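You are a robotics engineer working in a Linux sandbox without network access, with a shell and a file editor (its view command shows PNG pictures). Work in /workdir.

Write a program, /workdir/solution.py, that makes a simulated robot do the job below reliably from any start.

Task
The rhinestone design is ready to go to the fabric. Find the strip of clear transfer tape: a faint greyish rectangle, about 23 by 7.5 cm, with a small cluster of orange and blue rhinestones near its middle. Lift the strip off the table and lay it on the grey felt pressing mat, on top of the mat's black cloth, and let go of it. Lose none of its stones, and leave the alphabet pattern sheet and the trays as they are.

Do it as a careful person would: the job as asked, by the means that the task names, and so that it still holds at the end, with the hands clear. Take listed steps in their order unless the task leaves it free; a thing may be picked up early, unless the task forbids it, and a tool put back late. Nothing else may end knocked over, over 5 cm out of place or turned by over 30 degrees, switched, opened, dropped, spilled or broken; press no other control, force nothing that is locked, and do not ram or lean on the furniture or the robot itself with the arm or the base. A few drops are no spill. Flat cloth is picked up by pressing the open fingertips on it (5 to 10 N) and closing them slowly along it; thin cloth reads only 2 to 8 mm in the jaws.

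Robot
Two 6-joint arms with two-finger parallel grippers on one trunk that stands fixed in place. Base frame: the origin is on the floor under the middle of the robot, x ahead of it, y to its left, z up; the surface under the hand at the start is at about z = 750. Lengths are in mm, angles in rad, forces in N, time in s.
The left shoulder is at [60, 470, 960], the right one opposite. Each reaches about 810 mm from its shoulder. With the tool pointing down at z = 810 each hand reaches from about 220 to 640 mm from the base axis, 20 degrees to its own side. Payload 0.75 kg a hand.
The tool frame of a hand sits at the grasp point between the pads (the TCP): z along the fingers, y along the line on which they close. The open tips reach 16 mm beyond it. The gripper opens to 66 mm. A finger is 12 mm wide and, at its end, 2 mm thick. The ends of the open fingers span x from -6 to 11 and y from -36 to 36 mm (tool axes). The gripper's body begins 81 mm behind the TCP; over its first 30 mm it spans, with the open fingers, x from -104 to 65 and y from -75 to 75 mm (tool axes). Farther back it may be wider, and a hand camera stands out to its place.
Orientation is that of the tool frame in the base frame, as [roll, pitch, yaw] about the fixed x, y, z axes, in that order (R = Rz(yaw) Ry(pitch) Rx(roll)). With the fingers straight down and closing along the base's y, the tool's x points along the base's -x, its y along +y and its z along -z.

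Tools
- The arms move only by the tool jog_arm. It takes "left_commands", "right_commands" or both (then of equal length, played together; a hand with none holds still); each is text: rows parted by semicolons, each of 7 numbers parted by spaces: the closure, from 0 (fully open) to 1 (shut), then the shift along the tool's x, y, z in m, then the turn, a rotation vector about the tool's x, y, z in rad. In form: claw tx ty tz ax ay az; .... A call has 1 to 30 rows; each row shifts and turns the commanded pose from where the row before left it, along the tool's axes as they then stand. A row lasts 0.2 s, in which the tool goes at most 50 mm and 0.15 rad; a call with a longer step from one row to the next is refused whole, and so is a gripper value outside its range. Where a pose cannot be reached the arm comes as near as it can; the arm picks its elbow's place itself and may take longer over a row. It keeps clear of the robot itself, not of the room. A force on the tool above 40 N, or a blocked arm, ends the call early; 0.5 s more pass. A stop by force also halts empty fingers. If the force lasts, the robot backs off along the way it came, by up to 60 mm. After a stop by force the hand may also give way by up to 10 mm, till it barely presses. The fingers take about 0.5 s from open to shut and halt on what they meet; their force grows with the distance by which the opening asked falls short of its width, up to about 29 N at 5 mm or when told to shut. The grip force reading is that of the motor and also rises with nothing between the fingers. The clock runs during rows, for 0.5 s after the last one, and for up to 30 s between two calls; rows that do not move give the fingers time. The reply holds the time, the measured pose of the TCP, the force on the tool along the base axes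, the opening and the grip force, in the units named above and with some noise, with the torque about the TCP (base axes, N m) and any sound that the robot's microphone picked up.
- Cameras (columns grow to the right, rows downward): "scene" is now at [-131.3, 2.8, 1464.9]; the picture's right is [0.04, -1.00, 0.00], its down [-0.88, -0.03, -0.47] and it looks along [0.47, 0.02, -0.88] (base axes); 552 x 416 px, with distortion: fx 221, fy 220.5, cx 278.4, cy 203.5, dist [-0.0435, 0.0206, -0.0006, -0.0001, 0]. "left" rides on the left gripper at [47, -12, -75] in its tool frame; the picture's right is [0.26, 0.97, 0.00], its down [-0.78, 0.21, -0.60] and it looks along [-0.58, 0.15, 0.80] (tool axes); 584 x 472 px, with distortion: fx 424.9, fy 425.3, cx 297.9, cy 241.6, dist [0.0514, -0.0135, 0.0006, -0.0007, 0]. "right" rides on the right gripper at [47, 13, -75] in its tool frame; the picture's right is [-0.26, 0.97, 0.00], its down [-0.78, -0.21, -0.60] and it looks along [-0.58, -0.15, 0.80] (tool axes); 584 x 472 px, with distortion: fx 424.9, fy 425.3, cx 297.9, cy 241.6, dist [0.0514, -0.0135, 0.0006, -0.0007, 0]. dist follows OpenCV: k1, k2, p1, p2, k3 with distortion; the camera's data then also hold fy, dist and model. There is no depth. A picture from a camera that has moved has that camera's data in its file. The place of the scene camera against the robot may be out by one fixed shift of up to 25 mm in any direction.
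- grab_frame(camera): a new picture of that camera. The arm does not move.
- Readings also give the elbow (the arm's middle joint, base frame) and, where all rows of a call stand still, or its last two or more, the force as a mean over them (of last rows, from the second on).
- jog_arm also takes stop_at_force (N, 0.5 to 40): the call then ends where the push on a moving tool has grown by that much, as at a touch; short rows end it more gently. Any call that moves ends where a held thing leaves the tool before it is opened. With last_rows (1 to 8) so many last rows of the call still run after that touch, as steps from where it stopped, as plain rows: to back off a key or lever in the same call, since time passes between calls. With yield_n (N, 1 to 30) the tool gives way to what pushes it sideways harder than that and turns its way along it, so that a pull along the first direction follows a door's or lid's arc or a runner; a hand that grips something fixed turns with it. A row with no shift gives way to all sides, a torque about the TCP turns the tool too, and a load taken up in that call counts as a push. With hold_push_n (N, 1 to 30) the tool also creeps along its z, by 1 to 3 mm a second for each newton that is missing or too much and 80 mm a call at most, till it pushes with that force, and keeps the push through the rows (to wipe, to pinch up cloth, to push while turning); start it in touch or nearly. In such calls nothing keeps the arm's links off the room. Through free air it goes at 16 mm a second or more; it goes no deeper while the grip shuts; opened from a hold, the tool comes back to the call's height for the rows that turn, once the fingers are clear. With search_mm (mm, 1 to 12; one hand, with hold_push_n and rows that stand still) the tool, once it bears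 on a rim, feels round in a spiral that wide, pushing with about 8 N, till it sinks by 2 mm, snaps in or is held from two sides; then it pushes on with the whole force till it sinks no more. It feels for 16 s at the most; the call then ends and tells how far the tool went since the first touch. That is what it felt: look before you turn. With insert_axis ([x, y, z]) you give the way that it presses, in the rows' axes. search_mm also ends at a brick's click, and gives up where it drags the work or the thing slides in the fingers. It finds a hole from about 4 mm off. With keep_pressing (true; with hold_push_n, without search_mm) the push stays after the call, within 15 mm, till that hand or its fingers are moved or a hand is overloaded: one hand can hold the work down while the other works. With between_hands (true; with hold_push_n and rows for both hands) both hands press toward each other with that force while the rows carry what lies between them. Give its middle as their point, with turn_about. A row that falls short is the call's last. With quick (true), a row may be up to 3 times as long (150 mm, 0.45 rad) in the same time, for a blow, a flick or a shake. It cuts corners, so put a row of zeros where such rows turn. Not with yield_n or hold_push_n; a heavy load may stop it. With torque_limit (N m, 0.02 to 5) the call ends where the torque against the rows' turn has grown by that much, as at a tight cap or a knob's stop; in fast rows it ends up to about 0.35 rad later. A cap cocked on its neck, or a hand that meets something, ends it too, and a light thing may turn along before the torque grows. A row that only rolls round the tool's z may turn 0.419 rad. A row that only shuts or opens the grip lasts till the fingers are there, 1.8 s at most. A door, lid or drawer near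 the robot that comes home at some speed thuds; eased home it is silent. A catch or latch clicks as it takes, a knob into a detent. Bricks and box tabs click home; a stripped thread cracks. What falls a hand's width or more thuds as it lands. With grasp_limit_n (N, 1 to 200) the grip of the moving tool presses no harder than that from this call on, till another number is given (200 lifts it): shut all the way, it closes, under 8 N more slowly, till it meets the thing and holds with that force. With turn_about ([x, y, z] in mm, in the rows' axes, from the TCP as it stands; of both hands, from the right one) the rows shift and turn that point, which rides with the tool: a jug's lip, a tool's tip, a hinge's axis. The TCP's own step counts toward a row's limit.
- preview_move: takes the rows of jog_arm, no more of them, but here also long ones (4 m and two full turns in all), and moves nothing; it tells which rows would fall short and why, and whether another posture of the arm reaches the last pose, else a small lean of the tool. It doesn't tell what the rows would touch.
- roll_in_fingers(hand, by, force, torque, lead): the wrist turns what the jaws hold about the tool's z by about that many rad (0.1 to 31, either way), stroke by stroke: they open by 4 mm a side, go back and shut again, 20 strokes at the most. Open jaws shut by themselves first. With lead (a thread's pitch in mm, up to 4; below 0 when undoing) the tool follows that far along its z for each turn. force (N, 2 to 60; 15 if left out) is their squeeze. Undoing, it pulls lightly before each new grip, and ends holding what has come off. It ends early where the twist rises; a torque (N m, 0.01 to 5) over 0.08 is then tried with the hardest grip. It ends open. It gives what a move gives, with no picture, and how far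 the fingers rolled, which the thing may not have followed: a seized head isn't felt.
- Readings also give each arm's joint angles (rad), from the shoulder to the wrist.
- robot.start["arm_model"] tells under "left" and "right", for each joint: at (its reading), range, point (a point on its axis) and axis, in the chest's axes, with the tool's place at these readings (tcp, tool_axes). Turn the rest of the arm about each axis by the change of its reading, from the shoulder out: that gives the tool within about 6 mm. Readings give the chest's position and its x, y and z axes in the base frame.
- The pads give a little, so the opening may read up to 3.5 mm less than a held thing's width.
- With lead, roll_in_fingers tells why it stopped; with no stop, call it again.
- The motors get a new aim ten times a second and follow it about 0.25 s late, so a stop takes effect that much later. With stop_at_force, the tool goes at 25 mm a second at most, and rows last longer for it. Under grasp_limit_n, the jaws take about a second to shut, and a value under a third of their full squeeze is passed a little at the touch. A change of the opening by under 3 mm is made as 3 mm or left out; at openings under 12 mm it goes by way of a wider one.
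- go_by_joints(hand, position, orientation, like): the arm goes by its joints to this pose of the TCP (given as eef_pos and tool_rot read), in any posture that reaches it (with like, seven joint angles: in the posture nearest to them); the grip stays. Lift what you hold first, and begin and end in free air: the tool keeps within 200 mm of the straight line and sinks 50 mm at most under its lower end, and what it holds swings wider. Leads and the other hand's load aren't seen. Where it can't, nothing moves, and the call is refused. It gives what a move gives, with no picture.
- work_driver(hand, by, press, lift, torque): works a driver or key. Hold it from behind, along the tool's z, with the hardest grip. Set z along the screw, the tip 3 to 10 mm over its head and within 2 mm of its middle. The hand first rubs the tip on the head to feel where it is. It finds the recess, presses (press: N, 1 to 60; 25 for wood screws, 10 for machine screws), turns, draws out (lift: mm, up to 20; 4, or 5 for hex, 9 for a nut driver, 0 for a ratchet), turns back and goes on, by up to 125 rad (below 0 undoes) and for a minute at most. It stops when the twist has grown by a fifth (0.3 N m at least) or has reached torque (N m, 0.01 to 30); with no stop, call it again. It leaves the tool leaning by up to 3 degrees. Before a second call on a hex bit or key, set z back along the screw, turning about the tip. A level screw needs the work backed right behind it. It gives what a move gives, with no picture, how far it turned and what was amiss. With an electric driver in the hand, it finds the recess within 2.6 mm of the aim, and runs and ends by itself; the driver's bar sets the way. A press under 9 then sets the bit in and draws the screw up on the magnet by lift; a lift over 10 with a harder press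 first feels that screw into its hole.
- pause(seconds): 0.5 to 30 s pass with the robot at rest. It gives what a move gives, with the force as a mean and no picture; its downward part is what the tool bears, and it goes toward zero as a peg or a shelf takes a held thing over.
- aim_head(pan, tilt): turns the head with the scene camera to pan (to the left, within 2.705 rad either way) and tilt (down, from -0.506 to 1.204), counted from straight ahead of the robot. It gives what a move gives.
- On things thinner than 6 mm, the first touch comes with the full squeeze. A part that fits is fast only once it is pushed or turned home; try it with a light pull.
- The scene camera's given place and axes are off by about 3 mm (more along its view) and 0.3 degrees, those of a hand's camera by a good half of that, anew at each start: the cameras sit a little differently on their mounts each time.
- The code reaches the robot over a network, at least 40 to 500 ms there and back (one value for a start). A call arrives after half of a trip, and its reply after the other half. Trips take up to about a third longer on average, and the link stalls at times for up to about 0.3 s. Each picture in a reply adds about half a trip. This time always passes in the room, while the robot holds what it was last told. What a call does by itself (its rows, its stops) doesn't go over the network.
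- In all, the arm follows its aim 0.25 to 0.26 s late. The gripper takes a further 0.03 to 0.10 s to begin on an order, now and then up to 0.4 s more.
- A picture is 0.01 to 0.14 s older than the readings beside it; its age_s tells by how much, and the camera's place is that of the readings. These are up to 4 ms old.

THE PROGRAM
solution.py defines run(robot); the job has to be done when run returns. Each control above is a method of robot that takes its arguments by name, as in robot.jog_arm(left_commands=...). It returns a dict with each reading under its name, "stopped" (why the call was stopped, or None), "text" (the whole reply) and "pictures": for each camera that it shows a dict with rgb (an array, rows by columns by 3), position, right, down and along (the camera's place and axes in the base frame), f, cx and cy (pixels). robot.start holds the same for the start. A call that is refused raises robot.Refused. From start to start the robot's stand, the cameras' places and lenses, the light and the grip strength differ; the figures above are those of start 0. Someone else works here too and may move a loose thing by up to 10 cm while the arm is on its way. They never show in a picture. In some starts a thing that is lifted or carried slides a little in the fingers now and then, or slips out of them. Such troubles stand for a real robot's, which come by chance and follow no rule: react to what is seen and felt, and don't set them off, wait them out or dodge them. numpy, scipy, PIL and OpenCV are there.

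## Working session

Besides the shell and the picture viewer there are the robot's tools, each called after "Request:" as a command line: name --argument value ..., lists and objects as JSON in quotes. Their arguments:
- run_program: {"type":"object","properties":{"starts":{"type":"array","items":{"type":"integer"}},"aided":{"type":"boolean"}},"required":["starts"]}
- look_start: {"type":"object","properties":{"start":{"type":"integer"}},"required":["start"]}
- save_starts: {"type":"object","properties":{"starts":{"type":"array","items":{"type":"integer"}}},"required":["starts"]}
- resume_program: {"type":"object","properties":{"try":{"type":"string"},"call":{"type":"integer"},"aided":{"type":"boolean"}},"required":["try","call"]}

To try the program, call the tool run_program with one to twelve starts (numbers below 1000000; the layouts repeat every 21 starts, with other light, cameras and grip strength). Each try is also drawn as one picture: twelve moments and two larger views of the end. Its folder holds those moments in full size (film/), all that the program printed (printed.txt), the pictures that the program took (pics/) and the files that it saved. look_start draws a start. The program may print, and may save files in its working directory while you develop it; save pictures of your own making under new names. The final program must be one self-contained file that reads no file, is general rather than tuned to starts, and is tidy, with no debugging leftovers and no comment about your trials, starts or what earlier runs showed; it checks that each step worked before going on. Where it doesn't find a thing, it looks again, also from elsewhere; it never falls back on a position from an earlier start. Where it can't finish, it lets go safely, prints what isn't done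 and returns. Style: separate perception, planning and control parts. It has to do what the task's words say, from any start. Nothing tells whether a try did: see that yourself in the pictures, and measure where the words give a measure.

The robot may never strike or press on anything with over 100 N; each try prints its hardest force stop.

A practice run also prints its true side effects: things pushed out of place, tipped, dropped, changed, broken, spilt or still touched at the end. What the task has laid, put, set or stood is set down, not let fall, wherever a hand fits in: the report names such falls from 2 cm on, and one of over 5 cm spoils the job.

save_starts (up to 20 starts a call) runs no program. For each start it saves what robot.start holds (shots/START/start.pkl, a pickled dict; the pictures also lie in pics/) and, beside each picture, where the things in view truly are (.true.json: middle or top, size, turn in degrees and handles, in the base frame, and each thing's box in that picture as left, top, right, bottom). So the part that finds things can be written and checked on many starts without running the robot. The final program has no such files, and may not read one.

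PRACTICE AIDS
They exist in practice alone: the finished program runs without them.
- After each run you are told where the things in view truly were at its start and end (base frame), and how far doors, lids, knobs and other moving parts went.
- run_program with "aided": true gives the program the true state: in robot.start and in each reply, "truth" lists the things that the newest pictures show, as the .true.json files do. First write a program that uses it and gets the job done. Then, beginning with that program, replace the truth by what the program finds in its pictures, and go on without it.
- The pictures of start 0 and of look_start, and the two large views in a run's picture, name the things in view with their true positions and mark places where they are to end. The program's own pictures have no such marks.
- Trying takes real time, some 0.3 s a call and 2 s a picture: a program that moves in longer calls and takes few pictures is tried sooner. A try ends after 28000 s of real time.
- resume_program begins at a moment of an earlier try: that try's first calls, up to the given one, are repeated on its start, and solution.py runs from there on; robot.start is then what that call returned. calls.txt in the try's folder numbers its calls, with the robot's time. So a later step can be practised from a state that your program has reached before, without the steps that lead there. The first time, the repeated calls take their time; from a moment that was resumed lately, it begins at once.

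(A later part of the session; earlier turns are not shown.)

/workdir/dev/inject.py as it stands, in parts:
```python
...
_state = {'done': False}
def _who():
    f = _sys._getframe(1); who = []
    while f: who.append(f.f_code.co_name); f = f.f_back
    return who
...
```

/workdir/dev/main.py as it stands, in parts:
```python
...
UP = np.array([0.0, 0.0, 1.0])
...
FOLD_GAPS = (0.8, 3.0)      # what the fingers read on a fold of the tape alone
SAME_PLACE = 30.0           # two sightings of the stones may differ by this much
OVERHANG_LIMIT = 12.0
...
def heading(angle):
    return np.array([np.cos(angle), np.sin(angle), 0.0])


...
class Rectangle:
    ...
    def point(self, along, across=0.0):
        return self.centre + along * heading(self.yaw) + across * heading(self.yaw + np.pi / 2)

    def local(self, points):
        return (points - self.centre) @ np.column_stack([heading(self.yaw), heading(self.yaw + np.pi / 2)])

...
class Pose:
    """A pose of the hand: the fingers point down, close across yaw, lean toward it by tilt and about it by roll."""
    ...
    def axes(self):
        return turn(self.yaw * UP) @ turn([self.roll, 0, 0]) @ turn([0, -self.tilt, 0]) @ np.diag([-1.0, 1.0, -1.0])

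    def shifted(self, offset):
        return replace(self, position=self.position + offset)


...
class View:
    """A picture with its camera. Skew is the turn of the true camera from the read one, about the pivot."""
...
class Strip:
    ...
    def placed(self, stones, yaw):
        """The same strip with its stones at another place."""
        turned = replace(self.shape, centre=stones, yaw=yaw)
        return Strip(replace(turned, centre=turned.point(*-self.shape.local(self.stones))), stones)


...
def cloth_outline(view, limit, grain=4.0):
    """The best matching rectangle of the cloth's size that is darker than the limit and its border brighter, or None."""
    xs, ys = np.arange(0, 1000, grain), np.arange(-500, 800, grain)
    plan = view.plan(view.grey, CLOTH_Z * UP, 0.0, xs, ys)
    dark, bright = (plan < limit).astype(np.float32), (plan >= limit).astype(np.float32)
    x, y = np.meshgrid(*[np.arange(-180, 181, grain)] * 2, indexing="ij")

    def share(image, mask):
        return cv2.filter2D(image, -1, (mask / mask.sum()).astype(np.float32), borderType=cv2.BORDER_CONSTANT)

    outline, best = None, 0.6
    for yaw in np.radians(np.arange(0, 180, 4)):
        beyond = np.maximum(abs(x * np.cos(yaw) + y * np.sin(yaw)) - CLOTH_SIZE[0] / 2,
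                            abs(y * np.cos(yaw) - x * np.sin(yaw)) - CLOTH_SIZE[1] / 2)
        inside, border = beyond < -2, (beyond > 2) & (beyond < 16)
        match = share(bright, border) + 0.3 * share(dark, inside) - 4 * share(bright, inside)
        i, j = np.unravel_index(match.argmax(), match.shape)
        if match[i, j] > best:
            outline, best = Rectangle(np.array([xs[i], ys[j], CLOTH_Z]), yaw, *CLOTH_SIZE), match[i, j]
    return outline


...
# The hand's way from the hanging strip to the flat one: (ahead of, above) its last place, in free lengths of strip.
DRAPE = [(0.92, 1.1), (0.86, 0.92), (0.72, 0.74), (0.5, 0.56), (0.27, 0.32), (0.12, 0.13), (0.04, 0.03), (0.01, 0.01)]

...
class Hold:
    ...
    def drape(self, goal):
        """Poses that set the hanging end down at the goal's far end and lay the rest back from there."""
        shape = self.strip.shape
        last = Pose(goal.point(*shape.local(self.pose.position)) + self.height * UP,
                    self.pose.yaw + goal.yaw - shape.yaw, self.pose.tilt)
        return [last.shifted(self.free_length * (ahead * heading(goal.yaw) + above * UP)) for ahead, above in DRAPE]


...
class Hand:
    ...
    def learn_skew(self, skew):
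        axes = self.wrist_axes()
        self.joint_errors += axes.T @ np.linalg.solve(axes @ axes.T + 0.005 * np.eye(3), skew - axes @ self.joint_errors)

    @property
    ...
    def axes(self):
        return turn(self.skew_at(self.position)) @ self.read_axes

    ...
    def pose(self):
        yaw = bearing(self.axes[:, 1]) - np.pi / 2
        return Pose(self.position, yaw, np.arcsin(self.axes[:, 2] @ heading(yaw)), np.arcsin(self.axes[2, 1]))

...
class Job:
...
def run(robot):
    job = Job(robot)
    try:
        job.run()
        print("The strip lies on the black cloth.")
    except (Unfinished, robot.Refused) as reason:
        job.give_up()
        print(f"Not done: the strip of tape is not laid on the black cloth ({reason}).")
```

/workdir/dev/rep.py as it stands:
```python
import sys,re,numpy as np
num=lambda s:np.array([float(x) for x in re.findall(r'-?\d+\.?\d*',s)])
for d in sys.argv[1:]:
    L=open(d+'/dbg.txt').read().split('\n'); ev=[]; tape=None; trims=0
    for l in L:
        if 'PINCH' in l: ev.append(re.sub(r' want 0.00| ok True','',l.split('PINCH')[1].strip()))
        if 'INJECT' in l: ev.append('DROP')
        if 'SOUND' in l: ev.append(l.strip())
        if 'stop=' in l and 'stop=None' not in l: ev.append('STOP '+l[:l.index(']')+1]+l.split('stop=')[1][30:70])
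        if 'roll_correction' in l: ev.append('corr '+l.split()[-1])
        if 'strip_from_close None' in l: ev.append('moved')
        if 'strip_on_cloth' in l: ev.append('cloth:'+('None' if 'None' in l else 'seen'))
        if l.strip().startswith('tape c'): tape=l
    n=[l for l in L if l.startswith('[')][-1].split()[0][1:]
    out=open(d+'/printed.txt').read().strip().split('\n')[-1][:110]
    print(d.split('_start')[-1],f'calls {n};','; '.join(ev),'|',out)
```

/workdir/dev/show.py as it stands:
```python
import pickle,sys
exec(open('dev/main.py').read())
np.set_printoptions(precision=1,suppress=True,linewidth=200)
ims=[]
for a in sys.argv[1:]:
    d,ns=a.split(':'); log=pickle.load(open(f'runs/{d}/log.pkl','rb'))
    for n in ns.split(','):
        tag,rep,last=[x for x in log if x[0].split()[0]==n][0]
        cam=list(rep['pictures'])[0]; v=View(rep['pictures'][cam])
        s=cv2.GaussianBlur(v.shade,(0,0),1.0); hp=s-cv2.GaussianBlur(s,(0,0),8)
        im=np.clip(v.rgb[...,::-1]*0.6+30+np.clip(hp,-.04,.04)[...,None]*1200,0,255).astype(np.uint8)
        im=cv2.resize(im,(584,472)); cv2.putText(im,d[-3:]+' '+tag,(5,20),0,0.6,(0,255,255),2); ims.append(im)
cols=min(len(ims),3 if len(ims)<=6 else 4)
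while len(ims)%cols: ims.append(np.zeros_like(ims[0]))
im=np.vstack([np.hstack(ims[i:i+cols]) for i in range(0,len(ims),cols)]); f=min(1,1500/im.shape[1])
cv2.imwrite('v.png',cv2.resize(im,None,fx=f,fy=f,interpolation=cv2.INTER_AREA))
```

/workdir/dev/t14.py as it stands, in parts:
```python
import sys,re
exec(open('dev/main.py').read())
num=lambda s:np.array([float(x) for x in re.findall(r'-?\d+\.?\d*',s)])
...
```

```bash
cd /workdir && python - <<'E'
s=open('dev/main.py').read()
def rep(a,b,n=1):
    global s
    assert s.count(a)==n,(a,s.count(a))
    s=s.replace(a,b)
rep('''SAME_PLACE = 30.0 ''','''VEER = -0.12                # the fold makes the strip lie at this angle to the fingers
SAME_PLACE = 30.0 ''')
rep('''(0.12, 0.13), (0.04, 0.03), (0.01, 0.01)]''','''(0.12, 0.13), (0.03, 0.03), (-0.01, 0.01)]''')
rep('''        shape = self.strip.shape
        last = Pose(goal.point(*shape.local(self.pose.position)) + self.height * UP,
                    self.pose.yaw + goal.yaw - shape.yaw, self.pose.tilt)
        return [last.shifted(self.free_length * (ahead * heading(goal.yaw) + above * UP)) for ahead, above in DRAPE]
''','''        shape, course = self.strip.shape, goal.yaw - VEER
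        last = Pose(goal.point(*shape.local(self.pose.position)) + self.height * UP,
                    self.pose.yaw + course - shape.yaw, self.pose.tilt)
        return [last.shifted(self.free_length * (ahead * heading(course) + above * UP)) for ahead, above in DRAPE]
''')
rep('''    """The best matching rectangle of the cloth's size that is darker than the limit and its border brighter, or None."""''',
    '''    """The rectangle of the cloth's size that is darker than the limit and has a brighter border, or None."""''')
rep('''        self.joint_errors += axes.T @ np.linalg.solve(axes @ axes.T + 0.005 * np.eye(3), skew - axes @ self.joint_errors)
''','''        unexplained = skew - axes @ self.joint_errors
        self.joint_errors += axes.T @ np.linalg.solve(axes @ axes.T + 0.005 * np.eye(3), unexplained)
''')
rep('''f"Not done: the strip of tape is not laid on the black cloth ({reason})."''','''f"Not done: laying the strip of tape on the black cloth ({reason})."''')
open('dev/main.py','w').write(s)
E
awk 'length>120' dev/main.py; cat >> dev/inject.py <<'E'
if _mode == 14:
    _ls = Job.locate_strip
    def _moved(self, places):
        _ls(self, places)
        if not _state['done']:
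            _state['done'] = True; self.strip = self.strip.placed(self.strip.stones + [-60, 60, 0], self.strip.shape.yaw + 0.3)
    Job.locate_strip = _moved
if _mode == 15:
    _tr = Job.transfer
    def _moved_cloth(self):
        self.cloth = replace(self.cloth, centre=self.cloth.centre + [70, 50, 0], yaw=self.cloth.yaw + 0.2); _tr(self)
    Job.transfer = _moved_cloth
if _mode == 16:
    Job.glance = lambda self: []
    _vi = View.__init__
    def _bright(self, picture, pivot=None):
        if pivot is not None and 'look' in _who() and _sys._getframe(1).f_locals['self'].side == 'left':
            picture = dict(picture, rgb=np.clip(np.asarray(picture['rgb']) * 2.2, 0, 255).astype(np.uint8))
        _vi(self, picture, pivot)
    View.__init__ = _bright
E
cat dev/main.py dev/debug.py dev/inject.py > solution.py
```

```text
(no output)
```

Request:
run_program --starts '[2012,2013,2014,2015,2016,403,408,404,1017,407]' --aided true

```text
start 2012: the program ran to its end; ended at 62 s after 39 calls; force stops 0; side effects: none; picture: runs/026_start2012/film.png
truly, at the start (base frame, mm): transfer tape middle [445.0, -38.0, 750.0], its own corners [[547.0, -96.0, 750.0], [392.0, 68.0, 750.0], [342.0, 21.0, 750.0], [497.0, -143.0, 750.0]], 100% lying open; pressing mat top [336.0, 230.0, 762.0], turned -135.0 degrees; black patch middle [334.0, 228.0, 762.0], its own corners [[350.0, 379.0, 762.0], [189.0, 187.0, 762.0], [319.0, 78.0, 762.0], [480.0, 270.0, 762.0]], 100% lying open; pressing mat middle [336.0, 230.0, 756.0], turned -135.0 degrees; tray of orange stones middle [537.0, 481.0, 755.0], turned 135.0 degrees; tray of green stones middle [643.0, 375.0, 755.0], turned 135.0 degrees; pattern sheet middle [601.0, 64.0, 750.0], its own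 corners [[779.0, 25.0, 750.0], [578.0, 244.0, 750.0], [423.0, 102.0, 750.0], [624.0, -117.0, 750.0]], 100% lying open; tray of purple stones middle [749.0, 269.0, 755.0], turned 135.0 degrees; roll of transfer tape middle [615.0, -354.0, 784.0], turned 135.0 degrees
truly, at the end (base frame, mm): transfer tape middle [331.0, 236.0, 767.0], its own corners [[277.0, 133.0, 763.0], [421.0, 294.0, 763.0], [395.0, 328.0, 767.0], [228.0, 181.0, 763.0]], 95% lying open; pressing mat top [336.0, 230.0, 762.0], turned -135.0 degrees; tray of orange stones middle [537.0, 481.0, 755.0], turned 135.0 degrees; black patch middle [334.0, 228.0, 762.0], its own corners [[350.0, 379.0, 762.0], [189.0, 187.0, 762.0], [319.0, 78.0, 762.0], [480.0, 270.0, 762.0]], 100% lying open; pressing mat middle [336.0, 230.0, 756.0], turned -135.0 degrees; tray of green stones middle [643.0, 375.0, 755.0], turned 135.0 degrees; roll of transfer tape middle [615.0, -354.0, 784.0], turned 135.0 degrees; pot lid middle [658.0, -420.0, 772.0], turned 135.0 degrees; red stone pot middle [658.0, -420.0, 761.0], turned 135.0 degrees; tray of purple stones middle [749.0, 269.0, 755.0], turned 135.0 degrees
truly, parts that move: tweezer leg turns from 0 (shut) to 4 (open) degrees: -0 at the start, -0 to -0 on the way, -0 at the end
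The strip lies on the black cloth.

start 2013: the program ran to its end; ended at 116 s after 75 calls; force stops 0; side effects: none; picture: runs/026_start2013/film.png
truly, at the start (base frame, mm): transfer tape middle [480.0, -73.0, 750.0], its own corners [[582.0, -132.0, 750.0], [427.0, 33.0, 750.0], [378.0, -14.0, 750.0], [532.0, -179.0, 750.0]], 100% lying open; pressing mat top [371.0, 194.0, 762.0], turned -135.0 degrees; black patch middle [370.0, 193.0, 762.0], its own corners [[385.0, 343.0, 762.0], [224.0, 152.0, 762.0], [355.0, 43.0, 762.0], [515.0, 234.0, 762.0]], 100% lying open; pressing mat middle [371.0, 194.0, 756.0], turned -135.0 degrees; tray of orange stones middle [572.0, 446.0, 755.0], turned 135.0 degrees; tray of green stones middle [678.0, 340.0, 755.0], turned 135.0 degrees; pattern sheet middle [636.0, 28.0, 750.0], its own corners [[814.0, -11.0, 750.0], [614.0, 209.0, 750.0], [459.0, 67.0, 750.0], [659.0, -152.0, 750.0]], 100% lying open; roll of transfer tape middle [651.0, -389.0, 784.0], turned 135.0 degrees; tray of purple stones middle [784.0, 234.0, 755.0], turned 135.0 degrees; pink sorting tray middle [738.0, -317.0, 755.0], turned -130.0 degrees; tray of blue stones middle [784.0, 121.0, 755.0], turned 135.0 degrees
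truly, at the end (base frame, mm): transfer tape middle [385.0, 192.0, 767.0], its own corners [[353.0, 80.0, 763.0], [462.0, 267.0, 764.0], [424.0, 293.0, 767.0], [296.0, 117.0, 763.0]], 94% lying open; pressing mat top [371.0, 194.0, 762.0], turned -135.0 degrees; tray of orange stones middle [572.0, 446.0, 755.0], turned 135.0 degrees; black patch middle [370.0, 192.0, 762.0], its own corners [[386.0, 342.0, 762.0], [225.0, 151.0, 762.0], [355.0, 41.0, 762.0], [516.0, 233.0, 762.0]], 100% lying open; pressing mat middle [371.0, 194.0, 756.0], turned -135.0 degrees; tray of green stones middle [678.0, 340.0, 755.0], turned 135.0 degrees; roll of transfer tape middle [651.0, -389.0, 784.0], turned 135.0 degrees; tray of purple stones middle [784.0, 234.0, 755.0], turned 135.0 degrees
truly, parts that move: tweezer leg turns from 0 (shut) to 4 (open) degrees: -0 at the start, -0 to -0 on the way, -0 at the end
The strip lies on the black cloth.

start 2014: the program ran to its end; ended at 63 s after 44 calls; force stops 0; side effects: none; picture: runs/026_start2014/film.png
truly, at the start (base frame, mm): transfer tape middle [445.0, -38.0, 750.0], its own corners [[547.0, -96.0, 750.0], [392.0, 68.0, 750.0], [342.0, 21.0, 750.0], [497.0, -143.0, 750.0]], 100% lying open; pressing mat top [336.0, 230.0, 762.0], turned -135.0 degrees; black patch middle [334.0, 228.0, 762.0], its own corners [[350.0, 379.0, 762.0], [189.0, 187.0, 762.0], [319.0, 78.0, 762.0], [480.0, 270.0, 762.0]], 100% lying open; pressing mat middle [336.0, 230.0, 756.0], turned -135.0 degrees; tray of orange stones middle [537.0, 481.0, 755.0], turned 135.0 degrees; tray of green stones middle [643.0, 375.0, 755.0], turned 135.0 degrees; pattern sheet middle [601.0, 64.0, 750.0], its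 own corners [[779.0, 25.0, 750.0], [578.0, 244.0, 750.0], [423.0, 102.0, 750.0], [624.0, -117.0, 750.0]], 100% lying open; tray of purple stones middle [749.0, 269.0, 755.0], turned 135.0 degrees; tray of blue stones middle [749.0, 156.0, 755.0], turned 135.0 degrees; roll of transfer tape middle [615.0, -354.0, 784.0], turned 135.0 degrees
truly, at the end (base frame, mm): transfer tape middle [330.0, 231.0, 766.0], its own corners [[286.0, 123.0, 763.0], [420.0, 299.0, 763.0], [379.0, 331.0, 767.0], [233.0, 166.0, 763.0]], 96% lying open; pressing mat top [336.0, 230.0, 762.0], turned -135.0 degrees; tray of orange stones middle [537.0, 481.0, 755.0], turned 135.0 degrees; black patch middle [334.0, 228.0, 762.0], its own corners [[350.0, 379.0, 762.0], [189.0, 187.0, 762.0], [319.0, 78.0, 762.0], [480.0, 270.0, 762.0]], 100% lying open; pressing mat middle [336.0, 230.0, 756.0], turned -135.0 degrees; tray of green stones middle [643.0, 375.0, 755.0], turned 135.0 degrees; roll of transfer tape middle [615.0, -354.0, 784.0], turned 135.0 degrees; pot lid middle [658.0, -420.0, 772.0], turned 135.0 degrees; red stone pot middle [658.0, -420.0, 761.0], turned 135.0 degrees; tray of purple stones middle [749.0, 269.0, 755.0], turned 135.0 degrees
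truly, parts that move: tweezer leg turns from 0 (shut) to 4 (open) degrees: -0 at the start, -0 to -0 on the way, -0 at the end
The strip lies on the black cloth.

start 2015: the program ran to its end; ended at 64 s after 35 calls; force stops 0; side effects: none; picture: runs/026_start2015/film.png
truly, at the start (base frame, mm): transfer tape middle [445.0, -38.0, 750.0], its own corners [[547.0, -96.0, 750.0], [392.0, 68.0, 750.0], [342.0, 21.0, 750.0], [497.0, -143.0, 750.0]], 100% lying open; pressing mat top [336.0, 230.0, 762.0], turned -135.0 degrees; black patch middle [334.0, 228.0, 762.0], its own corners [[350.0, 379.0, 762.0], [189.0, 187.0, 762.0], [319.0, 78.0, 762.0], [480.0, 270.0, 762.0]], 100% lying open; pressing mat middle [336.0, 230.0, 756.0], turned -135.0 degrees; tray of orange stones middle [537.0, 481.0, 755.0], turned 135.0 degrees; tray of green stones middle [643.0, 375.0, 755.0], turned 135.0 degrees; pattern sheet middle [601.0, 64.0, 750.0], its own corners [[779.0, 25.0, 750.0], [578.0, 244.0, 750.0], [423.0, 102.0, 750.0], [624.0, -117.0, 750.0]], 100% lying open; tray of purple stones middle [749.0, 269.0, 755.0], turned 135.0 degrees; tray of blue stones middle [749.0, 156.0, 755.0], turned 135.0 degrees
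truly, at the end (base frame, mm): transfer tape middle [329.0, 234.0, 766.0], its own corners [[276.0, 129.0, 763.0], [424.0, 298.0, 763.0], [381.0, 332.0, 765.0], [227.0, 176.0, 763.0]], 97% lying open; pressing mat top [336.0, 230.0, 762.0], turned -135.0 degrees; tray of orange stones middle [537.0, 481.0, 755.0], turned 135.0 degrees; black patch middle [334.0, 228.0, 762.0], its own corners [[350.0, 379.0, 762.0], [189.0, 187.0, 762.0], [319.0, 78.0, 762.0], [480.0, 270.0, 762.0]], 100% lying open; pressing mat middle [336.0, 230.0, 756.0], turned -135.0 degrees; tray of green stones middle [643.0, 375.0, 755.0], turned 135.0 degrees; roll of transfer tape middle [615.0, -354.0, 784.0], turned 135.0 degrees; pot lid middle [658.0, -420.0, 772.0], turned 135.0 degrees; red stone pot middle [658.0, -420.0, 761.0], turned 135.0 degrees; tray of purple stones middle [749.0, 269.0, 755.0], turned 135.0 degrees
truly, parts that move: tweezer leg turns from 0 (shut) to 4 (open) degrees: -0 at the start, -0 to -0 on the way, -0 at the end
The strip lies on the black cloth.

start 2016: the program ran to its end; ended at 125 s after 142 calls; force stops 0; side effects: none; picture: runs/026_start2016/film.png
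truly, at the start (base frame, mm): transfer tape middle [515.0, -38.0, 750.0], its own corners [[617.0, -96.0, 750.0], [463.0, 68.0, 750.0], [413.0, 21.0, 750.0], [568.0, -143.0, 750.0]], 100% lying open; pressing mat top [407.0, 230.0, 762.0], turned -135.0 degrees; black patch middle [405.0, 228.0, 762.0], its own corners [[420.0, 379.0, 762.0], [260.0, 187.0, 762.0], [390.0, 78.0, 762.0], [551.0, 270.0, 762.0]], 100% lying open; pressing mat middle [407.0, 230.0, 756.0], turned -135.0 degrees; tray of orange stones middle [608.0, 481.0, 755.0], turned 135.0 degrees; tray of green stones middle [714.0, 375.0, 755.0], turned 135.0 degrees; pattern sheet middle [672.0, 64.0, 750.0], its own corners [[849.0, 25.0, 750.0], [649.0, 244.0, 750.0], [494.0, 102.0, 750.0], [694.0, -117.0, 750.0]], 100% lying open
truly, at the end (base frame, mm): transfer tape middle [399.0, 236.0, 767.0], its own corners [[343.0, 134.0, 763.0], [493.0, 297.0, 763.0], [460.0, 327.0, 764.0], [295.0, 182.0, 763.0]], 95% lying open; pressing mat top [407.0, 230.0, 762.0], turned -135.0 degrees; tray of orange stones middle [608.0, 481.0, 755.0], turned 135.0 degrees; black patch middle [405.0, 228.0, 762.0], its own corners [[420.0, 379.0, 762.0], [260.0, 187.0, 762.0], [390.0, 78.0, 762.0], [551.0, 270.0, 762.0]], 100% lying open; pressing mat middle [407.0, 230.0, 756.0], turned -135.0 degrees; tray of green stones middle [714.0, 375.0, 755.0], turned 135.0 degrees; roll of transfer tape middle [686.0, -354.0, 784.0], turned 135.0 degrees; tray of purple stones middle [820.0, 269.0, 755.0], turned 135.0 degrees
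truly, parts that move: tweezer leg turns from 0 (shut) to 4 (open) degrees: -0 at the start, -0 to -0 on the way, -0 at the end
The strip lies on the black cloth.

start 403: the program ran to its end; ended at 56 s after 34 calls; force stops 0; side effects: none; picture: runs/026_start403/film.png
truly, at the start (base frame, mm): transfer tape middle [480.0, -73.0, 750.0], its own corners [[582.0, -132.0, 750.0], [427.0, 33.0, 750.0], [378.0, -14.0, 750.0], [532.0, -179.0, 750.0]], 100% lying open; pressing mat top [371.0, 194.0, 762.0], turned -135.0 degrees; black patch middle [370.0, 193.0, 762.0], its own corners [[385.0, 343.0, 762.0], [224.0, 152.0, 762.0], [355.0, 43.0, 762.0], [515.0, 234.0, 762.0]], 100% lying open; pressing mat middle [371.0, 194.0, 756.0], turned -135.0 degrees; pattern sheet middle [636.0, 28.0, 750.0], its own corners [[814.0, -11.0, 750.0], [614.0, 209.0, 750.0], [459.0, 67.0, 750.0], [659.0, -152.0, 750.0]], 100% lying open; tray of orange stones middle [572.0, 446.0, 755.0], turned 135.0 degrees; tray of green stones middle [678.0, 340.0, 755.0], turned 135.0 degrees
truly, at the end (base frame, mm): transfer tape middle [365.0, 189.0, 766.0], its own corners [[320.0, 81.0, 763.0], [454.0, 260.0, 765.0], [414.0, 289.0, 768.0], [268.0, 124.0, 763.0]], 97% lying open; pressing mat top [371.0, 194.0, 762.0], turned -135.0 degrees; tray of orange stones middle [572.0, 446.0, 755.0], turned 135.0 degrees; black patch middle [370.0, 193.0, 762.0], its own corners [[386.0, 343.0, 762.0], [225.0, 152.0, 762.0], [355.0, 43.0, 762.0], [516.0, 234.0, 762.0]], 100% lying open; pressing mat middle [371.0, 194.0, 756.0], turned -135.0 degrees; tray of green stones middle [678.0, 340.0, 755.0], turned 135.0 degrees; roll of transfer tape middle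 [651.0, -389.0, 784.0], turned 135.0 degrees; tray of purple stones middle [784.0, 234.0, 755.0], turned 135.0 degrees
truly, parts that move: tweezer leg turns from 0 (shut) to 4 (open) degrees: -0 at the start, -0 to -0 on the way, -0 at the end
The strip lies on the black cloth.

start 408: the program ran to its end; ended at 55 s after 33 calls; force stops 0; side effects: none; picture: runs/026_start408/film.png
truly, at the start (base frame, mm): transfer tape middle [515.0, -38.0, 750.0], its own corners [[617.0, -96.0, 750.0], [463.0, 68.0, 750.0], [413.0, 21.0, 750.0], [568.0, -143.0, 750.0]], 100% lying open; pressing mat top [407.0, 230.0, 762.0], turned -135.0 degrees; black patch middle [405.0, 228.0, 762.0], its own corners [[420.0, 379.0, 762.0], [260.0, 187.0, 762.0], [390.0, 78.0, 762.0], [551.0, 270.0, 762.0]], 100% lying open; pressing mat middle [407.0, 230.0, 756.0], turned -135.0 degrees; pattern sheet middle [672.0, 64.0, 750.0], its own corners [[849.0, 25.0, 750.0], [649.0, 244.0, 750.0], [494.0, 102.0, 750.0], [694.0, -117.0, 750.0]], 100% lying open; tray of orange stones middle [608.0, 481.0, 755.0], turned 135.0 degrees; roll of transfer tape middle [686.0, -354.0, 784.0], turned 135.0 degrees; tray of green stones middle [714.0, 375.0, 755.0], turned 135.0 degrees
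truly, at the end (base frame, mm): transfer tape middle [405.0, 229.0, 766.0], its own corners [[356.0, 122.0, 763.0], [498.0, 296.0, 764.0], [453.0, 329.0, 765.0], [305.0, 168.0, 763.0]], 97% lying open; pressing mat top [407.0, 230.0, 762.0], turned -135.0 degrees; tray of orange stones middle [608.0, 481.0, 755.0], turned 135.0 degrees; black patch middle [405.0, 228.0, 762.0], its own corners [[420.0, 379.0, 762.0], [260.0, 187.0, 762.0], [390.0, 78.0, 762.0], [551.0, 270.0, 762.0]], 100% lying open; pressing mat middle [407.0, 230.0, 756.0], turned -135.0 degrees; tray of green stones middle [714.0, 375.0, 755.0], turned 135.0 degrees; roll of transfer tape middle [686.0, -354.0, 784.0], turned 135.0 degrees; tray of purple stones middle [820.0, 269.0, 755.0], turned 135.0 degrees
truly, parts that move: tweezer leg turns from 0 (shut) to 4 (open) degrees: -0 at the start, -0 to -0 on the way, -0 at the end
The strip lies on the black cloth.

start 404: the program ran to its end; ended at 56 s after 34 calls; force stops 0; side effects: none; picture: runs/026_start404/film.png
truly, at the start (base frame, mm): transfer tape middle [445.0, -38.0, 750.0], its own corners [[547.0, -96.0, 750.0], [392.0, 68.0, 750.0], [342.0, 21.0, 750.0], [497.0, -143.0, 750.0]], 100% lying open; pressing mat top [336.0, 230.0, 762.0], turned -135.0 degrees; black patch middle [334.0, 228.0, 762.0], its own corners [[350.0, 379.0, 762.0], [189.0, 187.0, 762.0], [319.0, 78.0, 762.0], [480.0, 270.0, 762.0]], 100% lying open; pressing mat middle [336.0, 230.0, 756.0], turned -135.0 degrees; tray of orange stones middle [537.0, 481.0, 755.0], turned 135.0 degrees; tray of green stones middle [643.0, 375.0, 755.0], turned 135.0 degrees; pattern sheet middle [601.0, 64.0, 750.0], its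 own corners [[779.0, 25.0, 750.0], [578.0, 244.0, 750.0], [423.0, 102.0, 750.0], [624.0, -117.0, 750.0]], 100% lying open
truly, at the end (base frame, mm): transfer tape middle [332.0, 238.0, 767.0], its own corners [[275.0, 136.0, 763.0], [427.0, 300.0, 767.0], [396.0, 332.0, 769.0], [228.0, 185.0, 763.0]], 94% lying open; pressing mat top [336.0, 230.0, 762.0], turned -135.0 degrees; tray of orange stones middle [537.0, 481.0, 755.0], turned 135.0 degrees; black patch middle [334.0, 228.0, 762.0], its own corners [[350.0, 379.0, 762.0], [189.0, 187.0, 762.0], [319.0, 78.0, 762.0], [480.0, 270.0, 762.0]], 100% lying open; pressing mat middle [336.0, 230.0, 756.0], turned -135.0 degrees; tray of green stones middle [643.0, 375.0, 755.0], turned 135.0 degrees; roll of transfer tape middle [615.0, -354.0, 784.0], turned 135.0 degrees; pot lid middle [658.0, -420.0, 772.0], turned 135.0 degrees; red stone pot middle [658.0, -420.0, 761.0], turned 135.0 degrees
truly, parts that move: tweezer leg turns from 0 (shut) to 4 (open) degrees: -0 at the start, -0 to -0 on the way, -0 at the end
The strip lies on the black cloth.

start 1017: the program ran to its end; ended at 87 s after 61 calls; force stops 0; side effects: none; picture: runs/026_start1017/film.png
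truly, at the start (base frame, mm): transfer tape middle [515.0, -38.0, 750.0], its own corners [[617.0, -96.0, 750.0], [463.0, 68.0, 750.0], [413.0, 21.0, 750.0], [568.0, -143.0, 750.0]], 100% lying open; pressing mat top [407.0, 230.0, 762.0], turned -135.0 degrees; black patch middle [405.0, 228.0, 762.0], its own corners [[420.0, 379.0, 762.0], [260.0, 187.0, 762.0], [390.0, 78.0, 762.0], [551.0, 270.0, 762.0]], 100% lying open; pressing mat middle [407.0, 230.0, 756.0], turned -135.0 degrees; tray of orange stones middle [608.0, 481.0, 755.0], turned 135.0 degrees; tray of green stones middle [714.0, 375.0, 755.0], turned 135.0 degrees; pattern sheet middle [672.0, 64.0, 750.0], its own corners [[849.0, 25.0, 750.0], [649.0, 244.0, 750.0], [494.0, 102.0, 750.0], [694.0, -117.0, 750.0]], 100% lying open
truly, at the end (base frame, mm): transfer tape middle [405.0, 223.0, 766.0], its own corners [[366.0, 113.0, 763.0], [494.0, 297.0, 771.0], [449.0, 329.0, 773.0], [311.0, 154.0, 763.0]], 98% lying open; pressing mat top [407.0, 230.0, 762.0], turned -135.0 degrees; tray of orange stones middle [608.0, 481.0, 755.0], turned 135.0 degrees; black patch middle [405.0, 228.0, 762.0], its own corners [[420.0, 379.0, 762.0], [260.0, 187.0, 762.0], [390.0, 78.0, 762.0], [551.0, 270.0, 762.0]], 100% lying open; pressing mat middle [407.0, 230.0, 756.0], turned -135.0 degrees; tray of green stones middle [714.0, 375.0, 755.0], turned 135.0 degrees; roll of transfer tape middle [686.0, -354.0, 784.0], turned 135.0 degrees; tray of purple stones middle [820.0, 269.0, 755.0], turned 135.0 degrees
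truly, parts that move: tweezer leg turns from 0 (shut) to 4 (open) degrees: -0 at the start, -0 to -0 on the way, -0 at the end
The strip lies on the black cloth.

start 407: the program ran to its end; ended at 58 s after 33 calls; force stops 0; side effects: none; picture: runs/026_start407/film.png
truly, at the start (base frame, mm): transfer tape middle [445.0, -38.0, 750.0], its own corners [[547.0, -96.0, 750.0], [392.0, 68.0, 750.0], [342.0, 21.0, 750.0], [497.0, -143.0, 750.0]], 100% lying open; pressing mat top [336.0, 230.0, 762.0], turned -135.0 degrees; black patch middle [334.0, 228.0, 762.0], its own corners [[350.0, 379.0, 762.0], [189.0, 187.0, 762.0], [319.0, 78.0, 762.0], [480.0, 270.0, 762.0]], 100% lying open; pressing mat middle [336.0, 230.0, 756.0], turned -135.0 degrees; tray of orange stones middle [537.0, 481.0, 755.0], turned 135.0 degrees; tray of green stones middle [643.0, 375.0, 755.0], turned 135.0 degrees; pattern sheet middle [601.0, 64.0, 750.0], its own corners [[779.0, 25.0, 750.0], [578.0, 244.0, 750.0], [423.0, 102.0, 750.0], [624.0, -117.0, 750.0]], 100% lying open; tray of purple stones middle [749.0, 269.0, 755.0], turned 135.0 degrees
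truly, at the end (base frame, mm): transfer tape middle [334.0, 230.0, 766.0], its own corners [[294.0, 120.0, 763.0], [420.0, 300.0, 763.0], [376.0, 334.0, 764.0], [240.0, 161.0, 763.0]], 97% lying open; pressing mat top [336.0, 230.0, 762.0], turned -135.0 degrees; tray of orange stones middle [537.0, 481.0, 755.0], turned 135.0 degrees; black patch middle [334.0, 228.0, 762.0], its own corners [[350.0, 379.0, 762.0], [189.0, 187.0, 762.0], [319.0, 78.0, 762.0], [480.0, 270.0, 762.0]], 100% lying open; pressing mat middle [336.0, 230.0, 756.0], turned -135.0 degrees; tray of green stones middle [643.0, 375.0, 755.0], turned 135.0 degrees; roll of transfer tape middle [615.0, -354.0, 784.0], turned 135.0 degrees; pot lid middle [658.0, -420.0, 772.0], turned 135.0 degrees; red stone pot middle [658.0, -420.0, 761.0], turned 135.0 degrees; tray of purple stones middle [749.0, 269.0, 755.0], turned 135.0 degrees
truly, parts that move: tweezer leg turns from 0 (shut) to 4 (open) degrees: -0 at the start, -0 to -0 on the way, -0 at the end
The strip lies on the black cloth.
```

```bash
cd /workdir && cp dev/main.py dev/main_v6.py && python dev/rep.py runs/026_*; python dev/t14.py runs/026_* | sed -E 's/\| top.*\| end/| end/'; grep -v "tape c" runs/026_start1017/dbg.txt | cut -c1-175 | uniq -f3 | head -70
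```

```text
1017 calls 61; roll -0.09 gap 0.0 gf 25.4 ok False; corr 0.0; roll -0.09 gap 1.4 gf 19.9; cloth:seen | The strip lies on the black cloth.
2012 calls 39; roll -0.09 gap 1.4 gf 20.1; cloth:seen | The strip lies on the black cloth.
2013 calls 75; roll -0.12 gap 1.6 gf 14.4; DROP; cloth:seen; roll 0.18 gap 1.6 gf 14.7; cloth:seen | The strip lies on the black cloth.
2014 calls 44; moved; roll -0.09 gap 1.6 gf 13.7; cloth:seen | The strip lies on the black cloth.
2015 calls 35; roll -0.06 gap 1.4 gf 33.3; cloth:seen | The strip lies on the black cloth.
2016 calls 142; roll -0.16 gap 1.8 gf 15.6; cloth:seen | The strip lies on the black cloth.
403 calls 34; roll 0.08 gap 1.7 gf 13.4; cloth:seen | The strip lies on the black cloth.
404 calls 34; roll -0.11 gap 1.4 gf 33.3; cloth:seen | The strip lies on the black cloth.
407 calls 33; roll -0.11 gap 1.4 gf 17.8; cloth:seen | The strip lies on the black cloth.
408 calls 33; roll -0.09 gap 1.7 gf 16.4; cloth:seen | The strip lies on the black cloth.
026_start1017  pinch: hand  +1 near  +0 far +11 | end near [-108.   -4.] far [115.  10.]
026_start2012  pinch: hand  -1 near  +6 far -27 | end near [-111.    3.] far [107. -17.]
026_start2014  pinch: hand  -8 near  +2 far -31 | end near [-109.   -6.] far [112.  -3.]
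026_start2015  pinch: hand  -3 near  +0 far  -4 | end near [-111.   -3.] far [111. -15.]
026_start2016  pinch: hand  -5 near  +2 far -31 | end near [-110.    1.] far [109. -21.]
026_start403   pinch: hand  +3 near  -1 far -16 | end near [-104.   -3.] far [118.  -0.]
026_start404   pinch: hand  -2 near  +3 far -43 | end near [-117.    3.] far [105. -20.]
026_start407   pinch: hand  -2 near  +0 far -13 | end near [-109.   -8.] far [110.   5.]
026_start408   pinch: hand  +2 near  -1 far -29 | end near [-110.   -0.] far [111.  -4.]
   * find_strip None | None
[1 jog_ run] t=2.9 p=[ 436.7  272.5 1011.9] rot=[3.135, -0.009, 3.141] F=[-2.9  1.2 -1.9] gap=66.1 gf=0.1 stop=None
[2 grab cloth_from_head] scene []
   * find_cloth c [410.9 231.3 762. ] yaw 49.8 size 253 172 skew [-0.  -0.1  0. ] sup [1. 1. 1. 1.]
[3 jog_ locate_cloth] t=8.1 p=[ 490.4  401.9 1009.7] rot=[3.129, -0.002, 0.871] F=[-16.2   2.   -5.1] gap=66.1 gf=0.0 stop=None
[4 grab cloth_from_head] scene []
   * find_cloth c [411.  231.3 762. ] yaw 49.8 size 253 172 skew [-0.  -0.1  0. ] sup [1. 1. 1. 1.]
[5 grab locate_cloth] left []
   * find_cloth c [401.7 228.6 762. ] yaw -130.1 size 250 170 skew [ 1.3 -0.1 -1.1] sup [1. 1. 1. 1.]
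[6 jog_ look_for_strip] t=12.6 p=[268.3  20.7 993.8] rot=[-3.129, -0.004, 2.107] F=[-8.3 19.3 -6.7] gap=66.1 gf=0.0 stop=None
[7 grab recognise] left []
   * find_strip None | None
[8 jog_ look_for_strip] t=14.6 p=[374.2  85.  994.9] rot=[-3.121, -0.004, 2.375] F=[-13.6  16.8  -6.9] gap=66.1 gf=0.1 stop=None
[9 grab recognise] left []
   * find_strip None | None
[10 jog_ look_for_strip] t=16.8 p=[464.6 180.2 991.4] rot=[-3.112, -0.004, 2.637] F=[-16.9  11.2  -6.4] gap=66.1 gf=0.2 stop=None
[11 grab recognise] left []
   * find_strip None | None
[12 jog_ look_for_strip] t=18.9 p=[525.3 296.7 992.8] rot=[-3.115, -0.011, 2.899] F=[-18.4   6.6  -5.8] gap=66.1 gf=0.2 stop=None
[13 grab recognise] left []
   * find_strip None | None
[14 jog_ look_for_strip] t=20.8 p=[554.1 420.1 989.5] rot=[-3.116, -0.014, -3.126] F=[-11.6   1.6  -7. ] gap=66.1 gf=0.0 stop=None
[15 grab recognise] left []
   * find_strip None | None
[16 jog_ look_for_strip] t=22.9 p=[358.9 424.4 995.3] rot=[-3.122, -0.005, -3.12] F=[12.1 -0.9  3.4] gap=66.1 gf=0.0 stop=None
[17 grab recognise] left []
   * find_strip None | None
[18 jog_ look_for_strip] t=24.6 p=[316.8 325.1 993.7] rot=[-3.133, 0.005, 2.82] F=[-0.7  1.4 -2.7] gap=66.1 gf=0.0 stop=None
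[19 grab recognise] left []
   * find_strip None | None
[20 jog_ look_for_strip] t=26.7 p=[255.5 244.2 999.1] rot=[-3.129, 0.017, 2.475] F=[-7.   8.4 -4.3] gap=66.1 gf=0.0 stop=None
[21 grab recognise] left []
   * find_strip c [498.5 -27.6 750. ] yaw -47.2 size 263 68 stones [538.  -35.9 750. ] | c [498.5 -27.6 750. ] yaw 132.8 size 263 68 skew [ 1.  -0.9 -1.3] sup [0.8 0.5 0.9 1. 
[22 jog_ look_for_strip] t=29.5 p=[371.9  53.2 938. ] rot=[-3.122, -0.004, 2.339] F=[-11.3  16.9  -5.1] gap=66.1 gf=0.0 stop=None
[23 grab recognise] left []
   * find_strip c [500.1 -23.  750. ] yaw -47.0 size 267 68 stones [540.9 -33.1 750. ] | c [500.1 -23.  750. ] yaw 133.0 size 267 68 skew [ 1.  -1.  -1.2] sup [0.7 0.5 0.9 1. 
[24 prev plan_pinch]  []
[25 jog_ set_fingers_on_strip] t=31.6 p=[400.9  78.3 841. ] rot=[-3.116, 0.162, 2.333] F=[ 13.2 -15.5  -5.5] gap=66.1 gf=0.0 stop=None
[26 jog_ set_fingers_on_strip] t=32.6 p=[407.2  75.7 832.2] rot=[-3.114, 0.226, 2.354] F=[ 7.4 -7.9  1.3] gap=66.1 gf=0.2 stop=None
[27 grab set_fingers_on_strip] left []
   * strip_from_close c [501.7 -23.4 750. ] yaw -47.0 size 267 68 stones [542.5 -33.5 750. ] | skew [ 1.1 -1.  -1.7]
[28 jog_ set_fingers_on_strip] t=34.8 p=[420.9  61.9 796.4] rot=[-3.114, 0.213, 2.358] F=[-11.9  11.5   3.8] gap=26.1 gf=0.1 stop=None
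[29 jog_ set_fingers_on_strip] t=36.2 p=[423.5  61.9 779.1] rot=[-3.116, 0.206, 2.358] F=[-8.6  8.8  3.7] gap=26.1 gf=0.0 stop=None
[30 jog_ set_fingers_on_strip] t=38.8 p=[425.   60.7 767.9] rot=[-3.115, 0.215, 2.359] F=[-12.3  12.5  12.4] gap=26.1 gf=0.0 stop=None
[31 jog_ pinch] t=41.6 p=[430.4  64.1 768. ] rot=[-3.118, 0.216, 2.361] F=[-8.6 12.8 12.4] gap=0.0 gf=25.4 stop=None
   * PINCH roll -0.09 want 0.00 gap 0.0 gf 25.4 ok False
[32 jog_ let_go] t=43.4 p=[423.1  65.7 849.1] rot=[-3.117, 0.164, 2.36] F=[ 1.2 -0.3 -8.6] gap=0.0 gf=25.5 stop=None
[33 jog_ let_go] t=44.5 p=[428.9  63.4 881.9] rot=[-3.117, 0.215, 2.355] F=[ 2.1 -3.3 -7.8] gap=0.0 gf=25.7 stop=None
[34 jog_ look_for_strip] t=45.7 p=[379.7  57.7 944.6] rot=[-3.121, 0.019, 2.34] F=[-2.5  2.7 -6.6] gap=65.8 gf=0.0 stop=None
[35 grab recognise] left []
   * find_strip c [513.5 -36.6 750. ] yaw -47.0 size 226 68 stones [541.  -32.1 750. ] | c [513.5 -36.6 750. ] yaw 133.0 size 226 68 skew [ 1.  -1.  -1.1] sup [0.9 1.  1.  1. 
   * roll_correction 0.0
[36 prev plan_pinch]  []
[37 jog_ set_fingers_on_strip] t=48.1 p=[429.7  43.8 883.8] rot=[-3.11, 0.232, 2.353] F=[ 1.4 -2.6  5.2] gap=65.8 gf=0.0 stop=None
[38 jog_ set_fingers_on_strip] t=49.7 p=[434.   51.2 819.2] rot=[-3.115, 0.208, 2.346] F=[ 1.3 -2.5  4.9] gap=65.8 gf=0.1 stop=None
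[39 grab set_fingers_on_strip] left []
   * strip_from_close c [516.1 -37.3 750. ] yaw -46.9 size 227 69 stones [542.6 -33.6 750. ] | skew [ 1.1 -1.  -1.6]
[40 jog_ set_fingers_on_strip] t=51.7 p=[448.5  36.8 786.7] rot=[-3.113, 0.196, 2.354] F=[-15.4  17.5   3.1] gap=25.8 gf=0.0 stop=None
[41 jog_ set_fingers_on_strip] t=52.7 p=[451.3  33.6 778.7] rot=[-3.114, 0.195, 2.356] F=[-14.6  17.3   3.6] gap=25.8 gf=0.1 stop=None
[42 jog_ set_fingers_on_strip] t=55.4 p=[453.9  29.9 768.4] rot=[-3.114, 0.213, 2.354] F=[-9.3 11.6 12.4] gap=25.8 gf=0.0 stop=None
[43 jog_ pinch] t=57.4 p=[454.9  28.4 768.3] rot=[-3.119, 0.22, 2.357] F=[-5.7  8.4 10.8] gap=1.4 gf=19.9 stop=None
   * PINCH roll -0.09 want 0.00 gap 1.4 gf 19.9 ok True
[44 jog_ transfer] t=58.6 p=[445.9  37.8 778.6] rot=[-3.123, 0.154, 2.354] F=[ 0.6  0.4 -8. ] gap=1.4 gf=19.9 stop=None
[45 jog_ transfer] t=59.6 p=[454.5  27.8 817.5] rot=[-3.117, 0.211, 2.356] F=[ 0.5 -0.8 -8.6] gap=1.4 gf=19.8 stop=None
[46 jog_ transfer] t=61.8 p=[ 452.6   28.7 1008.7] rot=[-3.112, 0.246, 2.358] F=[-11.3  11.5  -8.4] gap=1.4 gf=19.5 stop=None
[47 jog_ carry_to_cloth] t=64.9 p=[359.  137.5 998.9] rot=[-3.131, 0.243, 1.017] F=[ 12.6 -13.4   0.3] gap=1.4 gf=19.7 stop=None
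[48 grab cloth_from_head] scene []
   * find_cloth c [411.  231.2 762. ] yaw 49.8 size 253 172 skew [-0.  -0.1  0. ] sup [1. 1. 1. 1.]
[49 jog_ drape] t=66.7 p=[363.2 153.8 968. ] rot=[-3.128, 0.237, 1.01] F=[ 14.8 -13.1   1.5] gap=1.4 gf=19.7 stop=None
[50 jog_ drape] t=68.4 p=[379.4 173.5 943.6] rot=[3.115, 0.25, 1.005] F=[ 4.4 -4.   4.9] gap=1.4 gf=19.5 stop=None
```

```bash
cd /workdir && python dev/show.py 026_start1017:7,9,21,23,27,35
```

```text
(no output)
```

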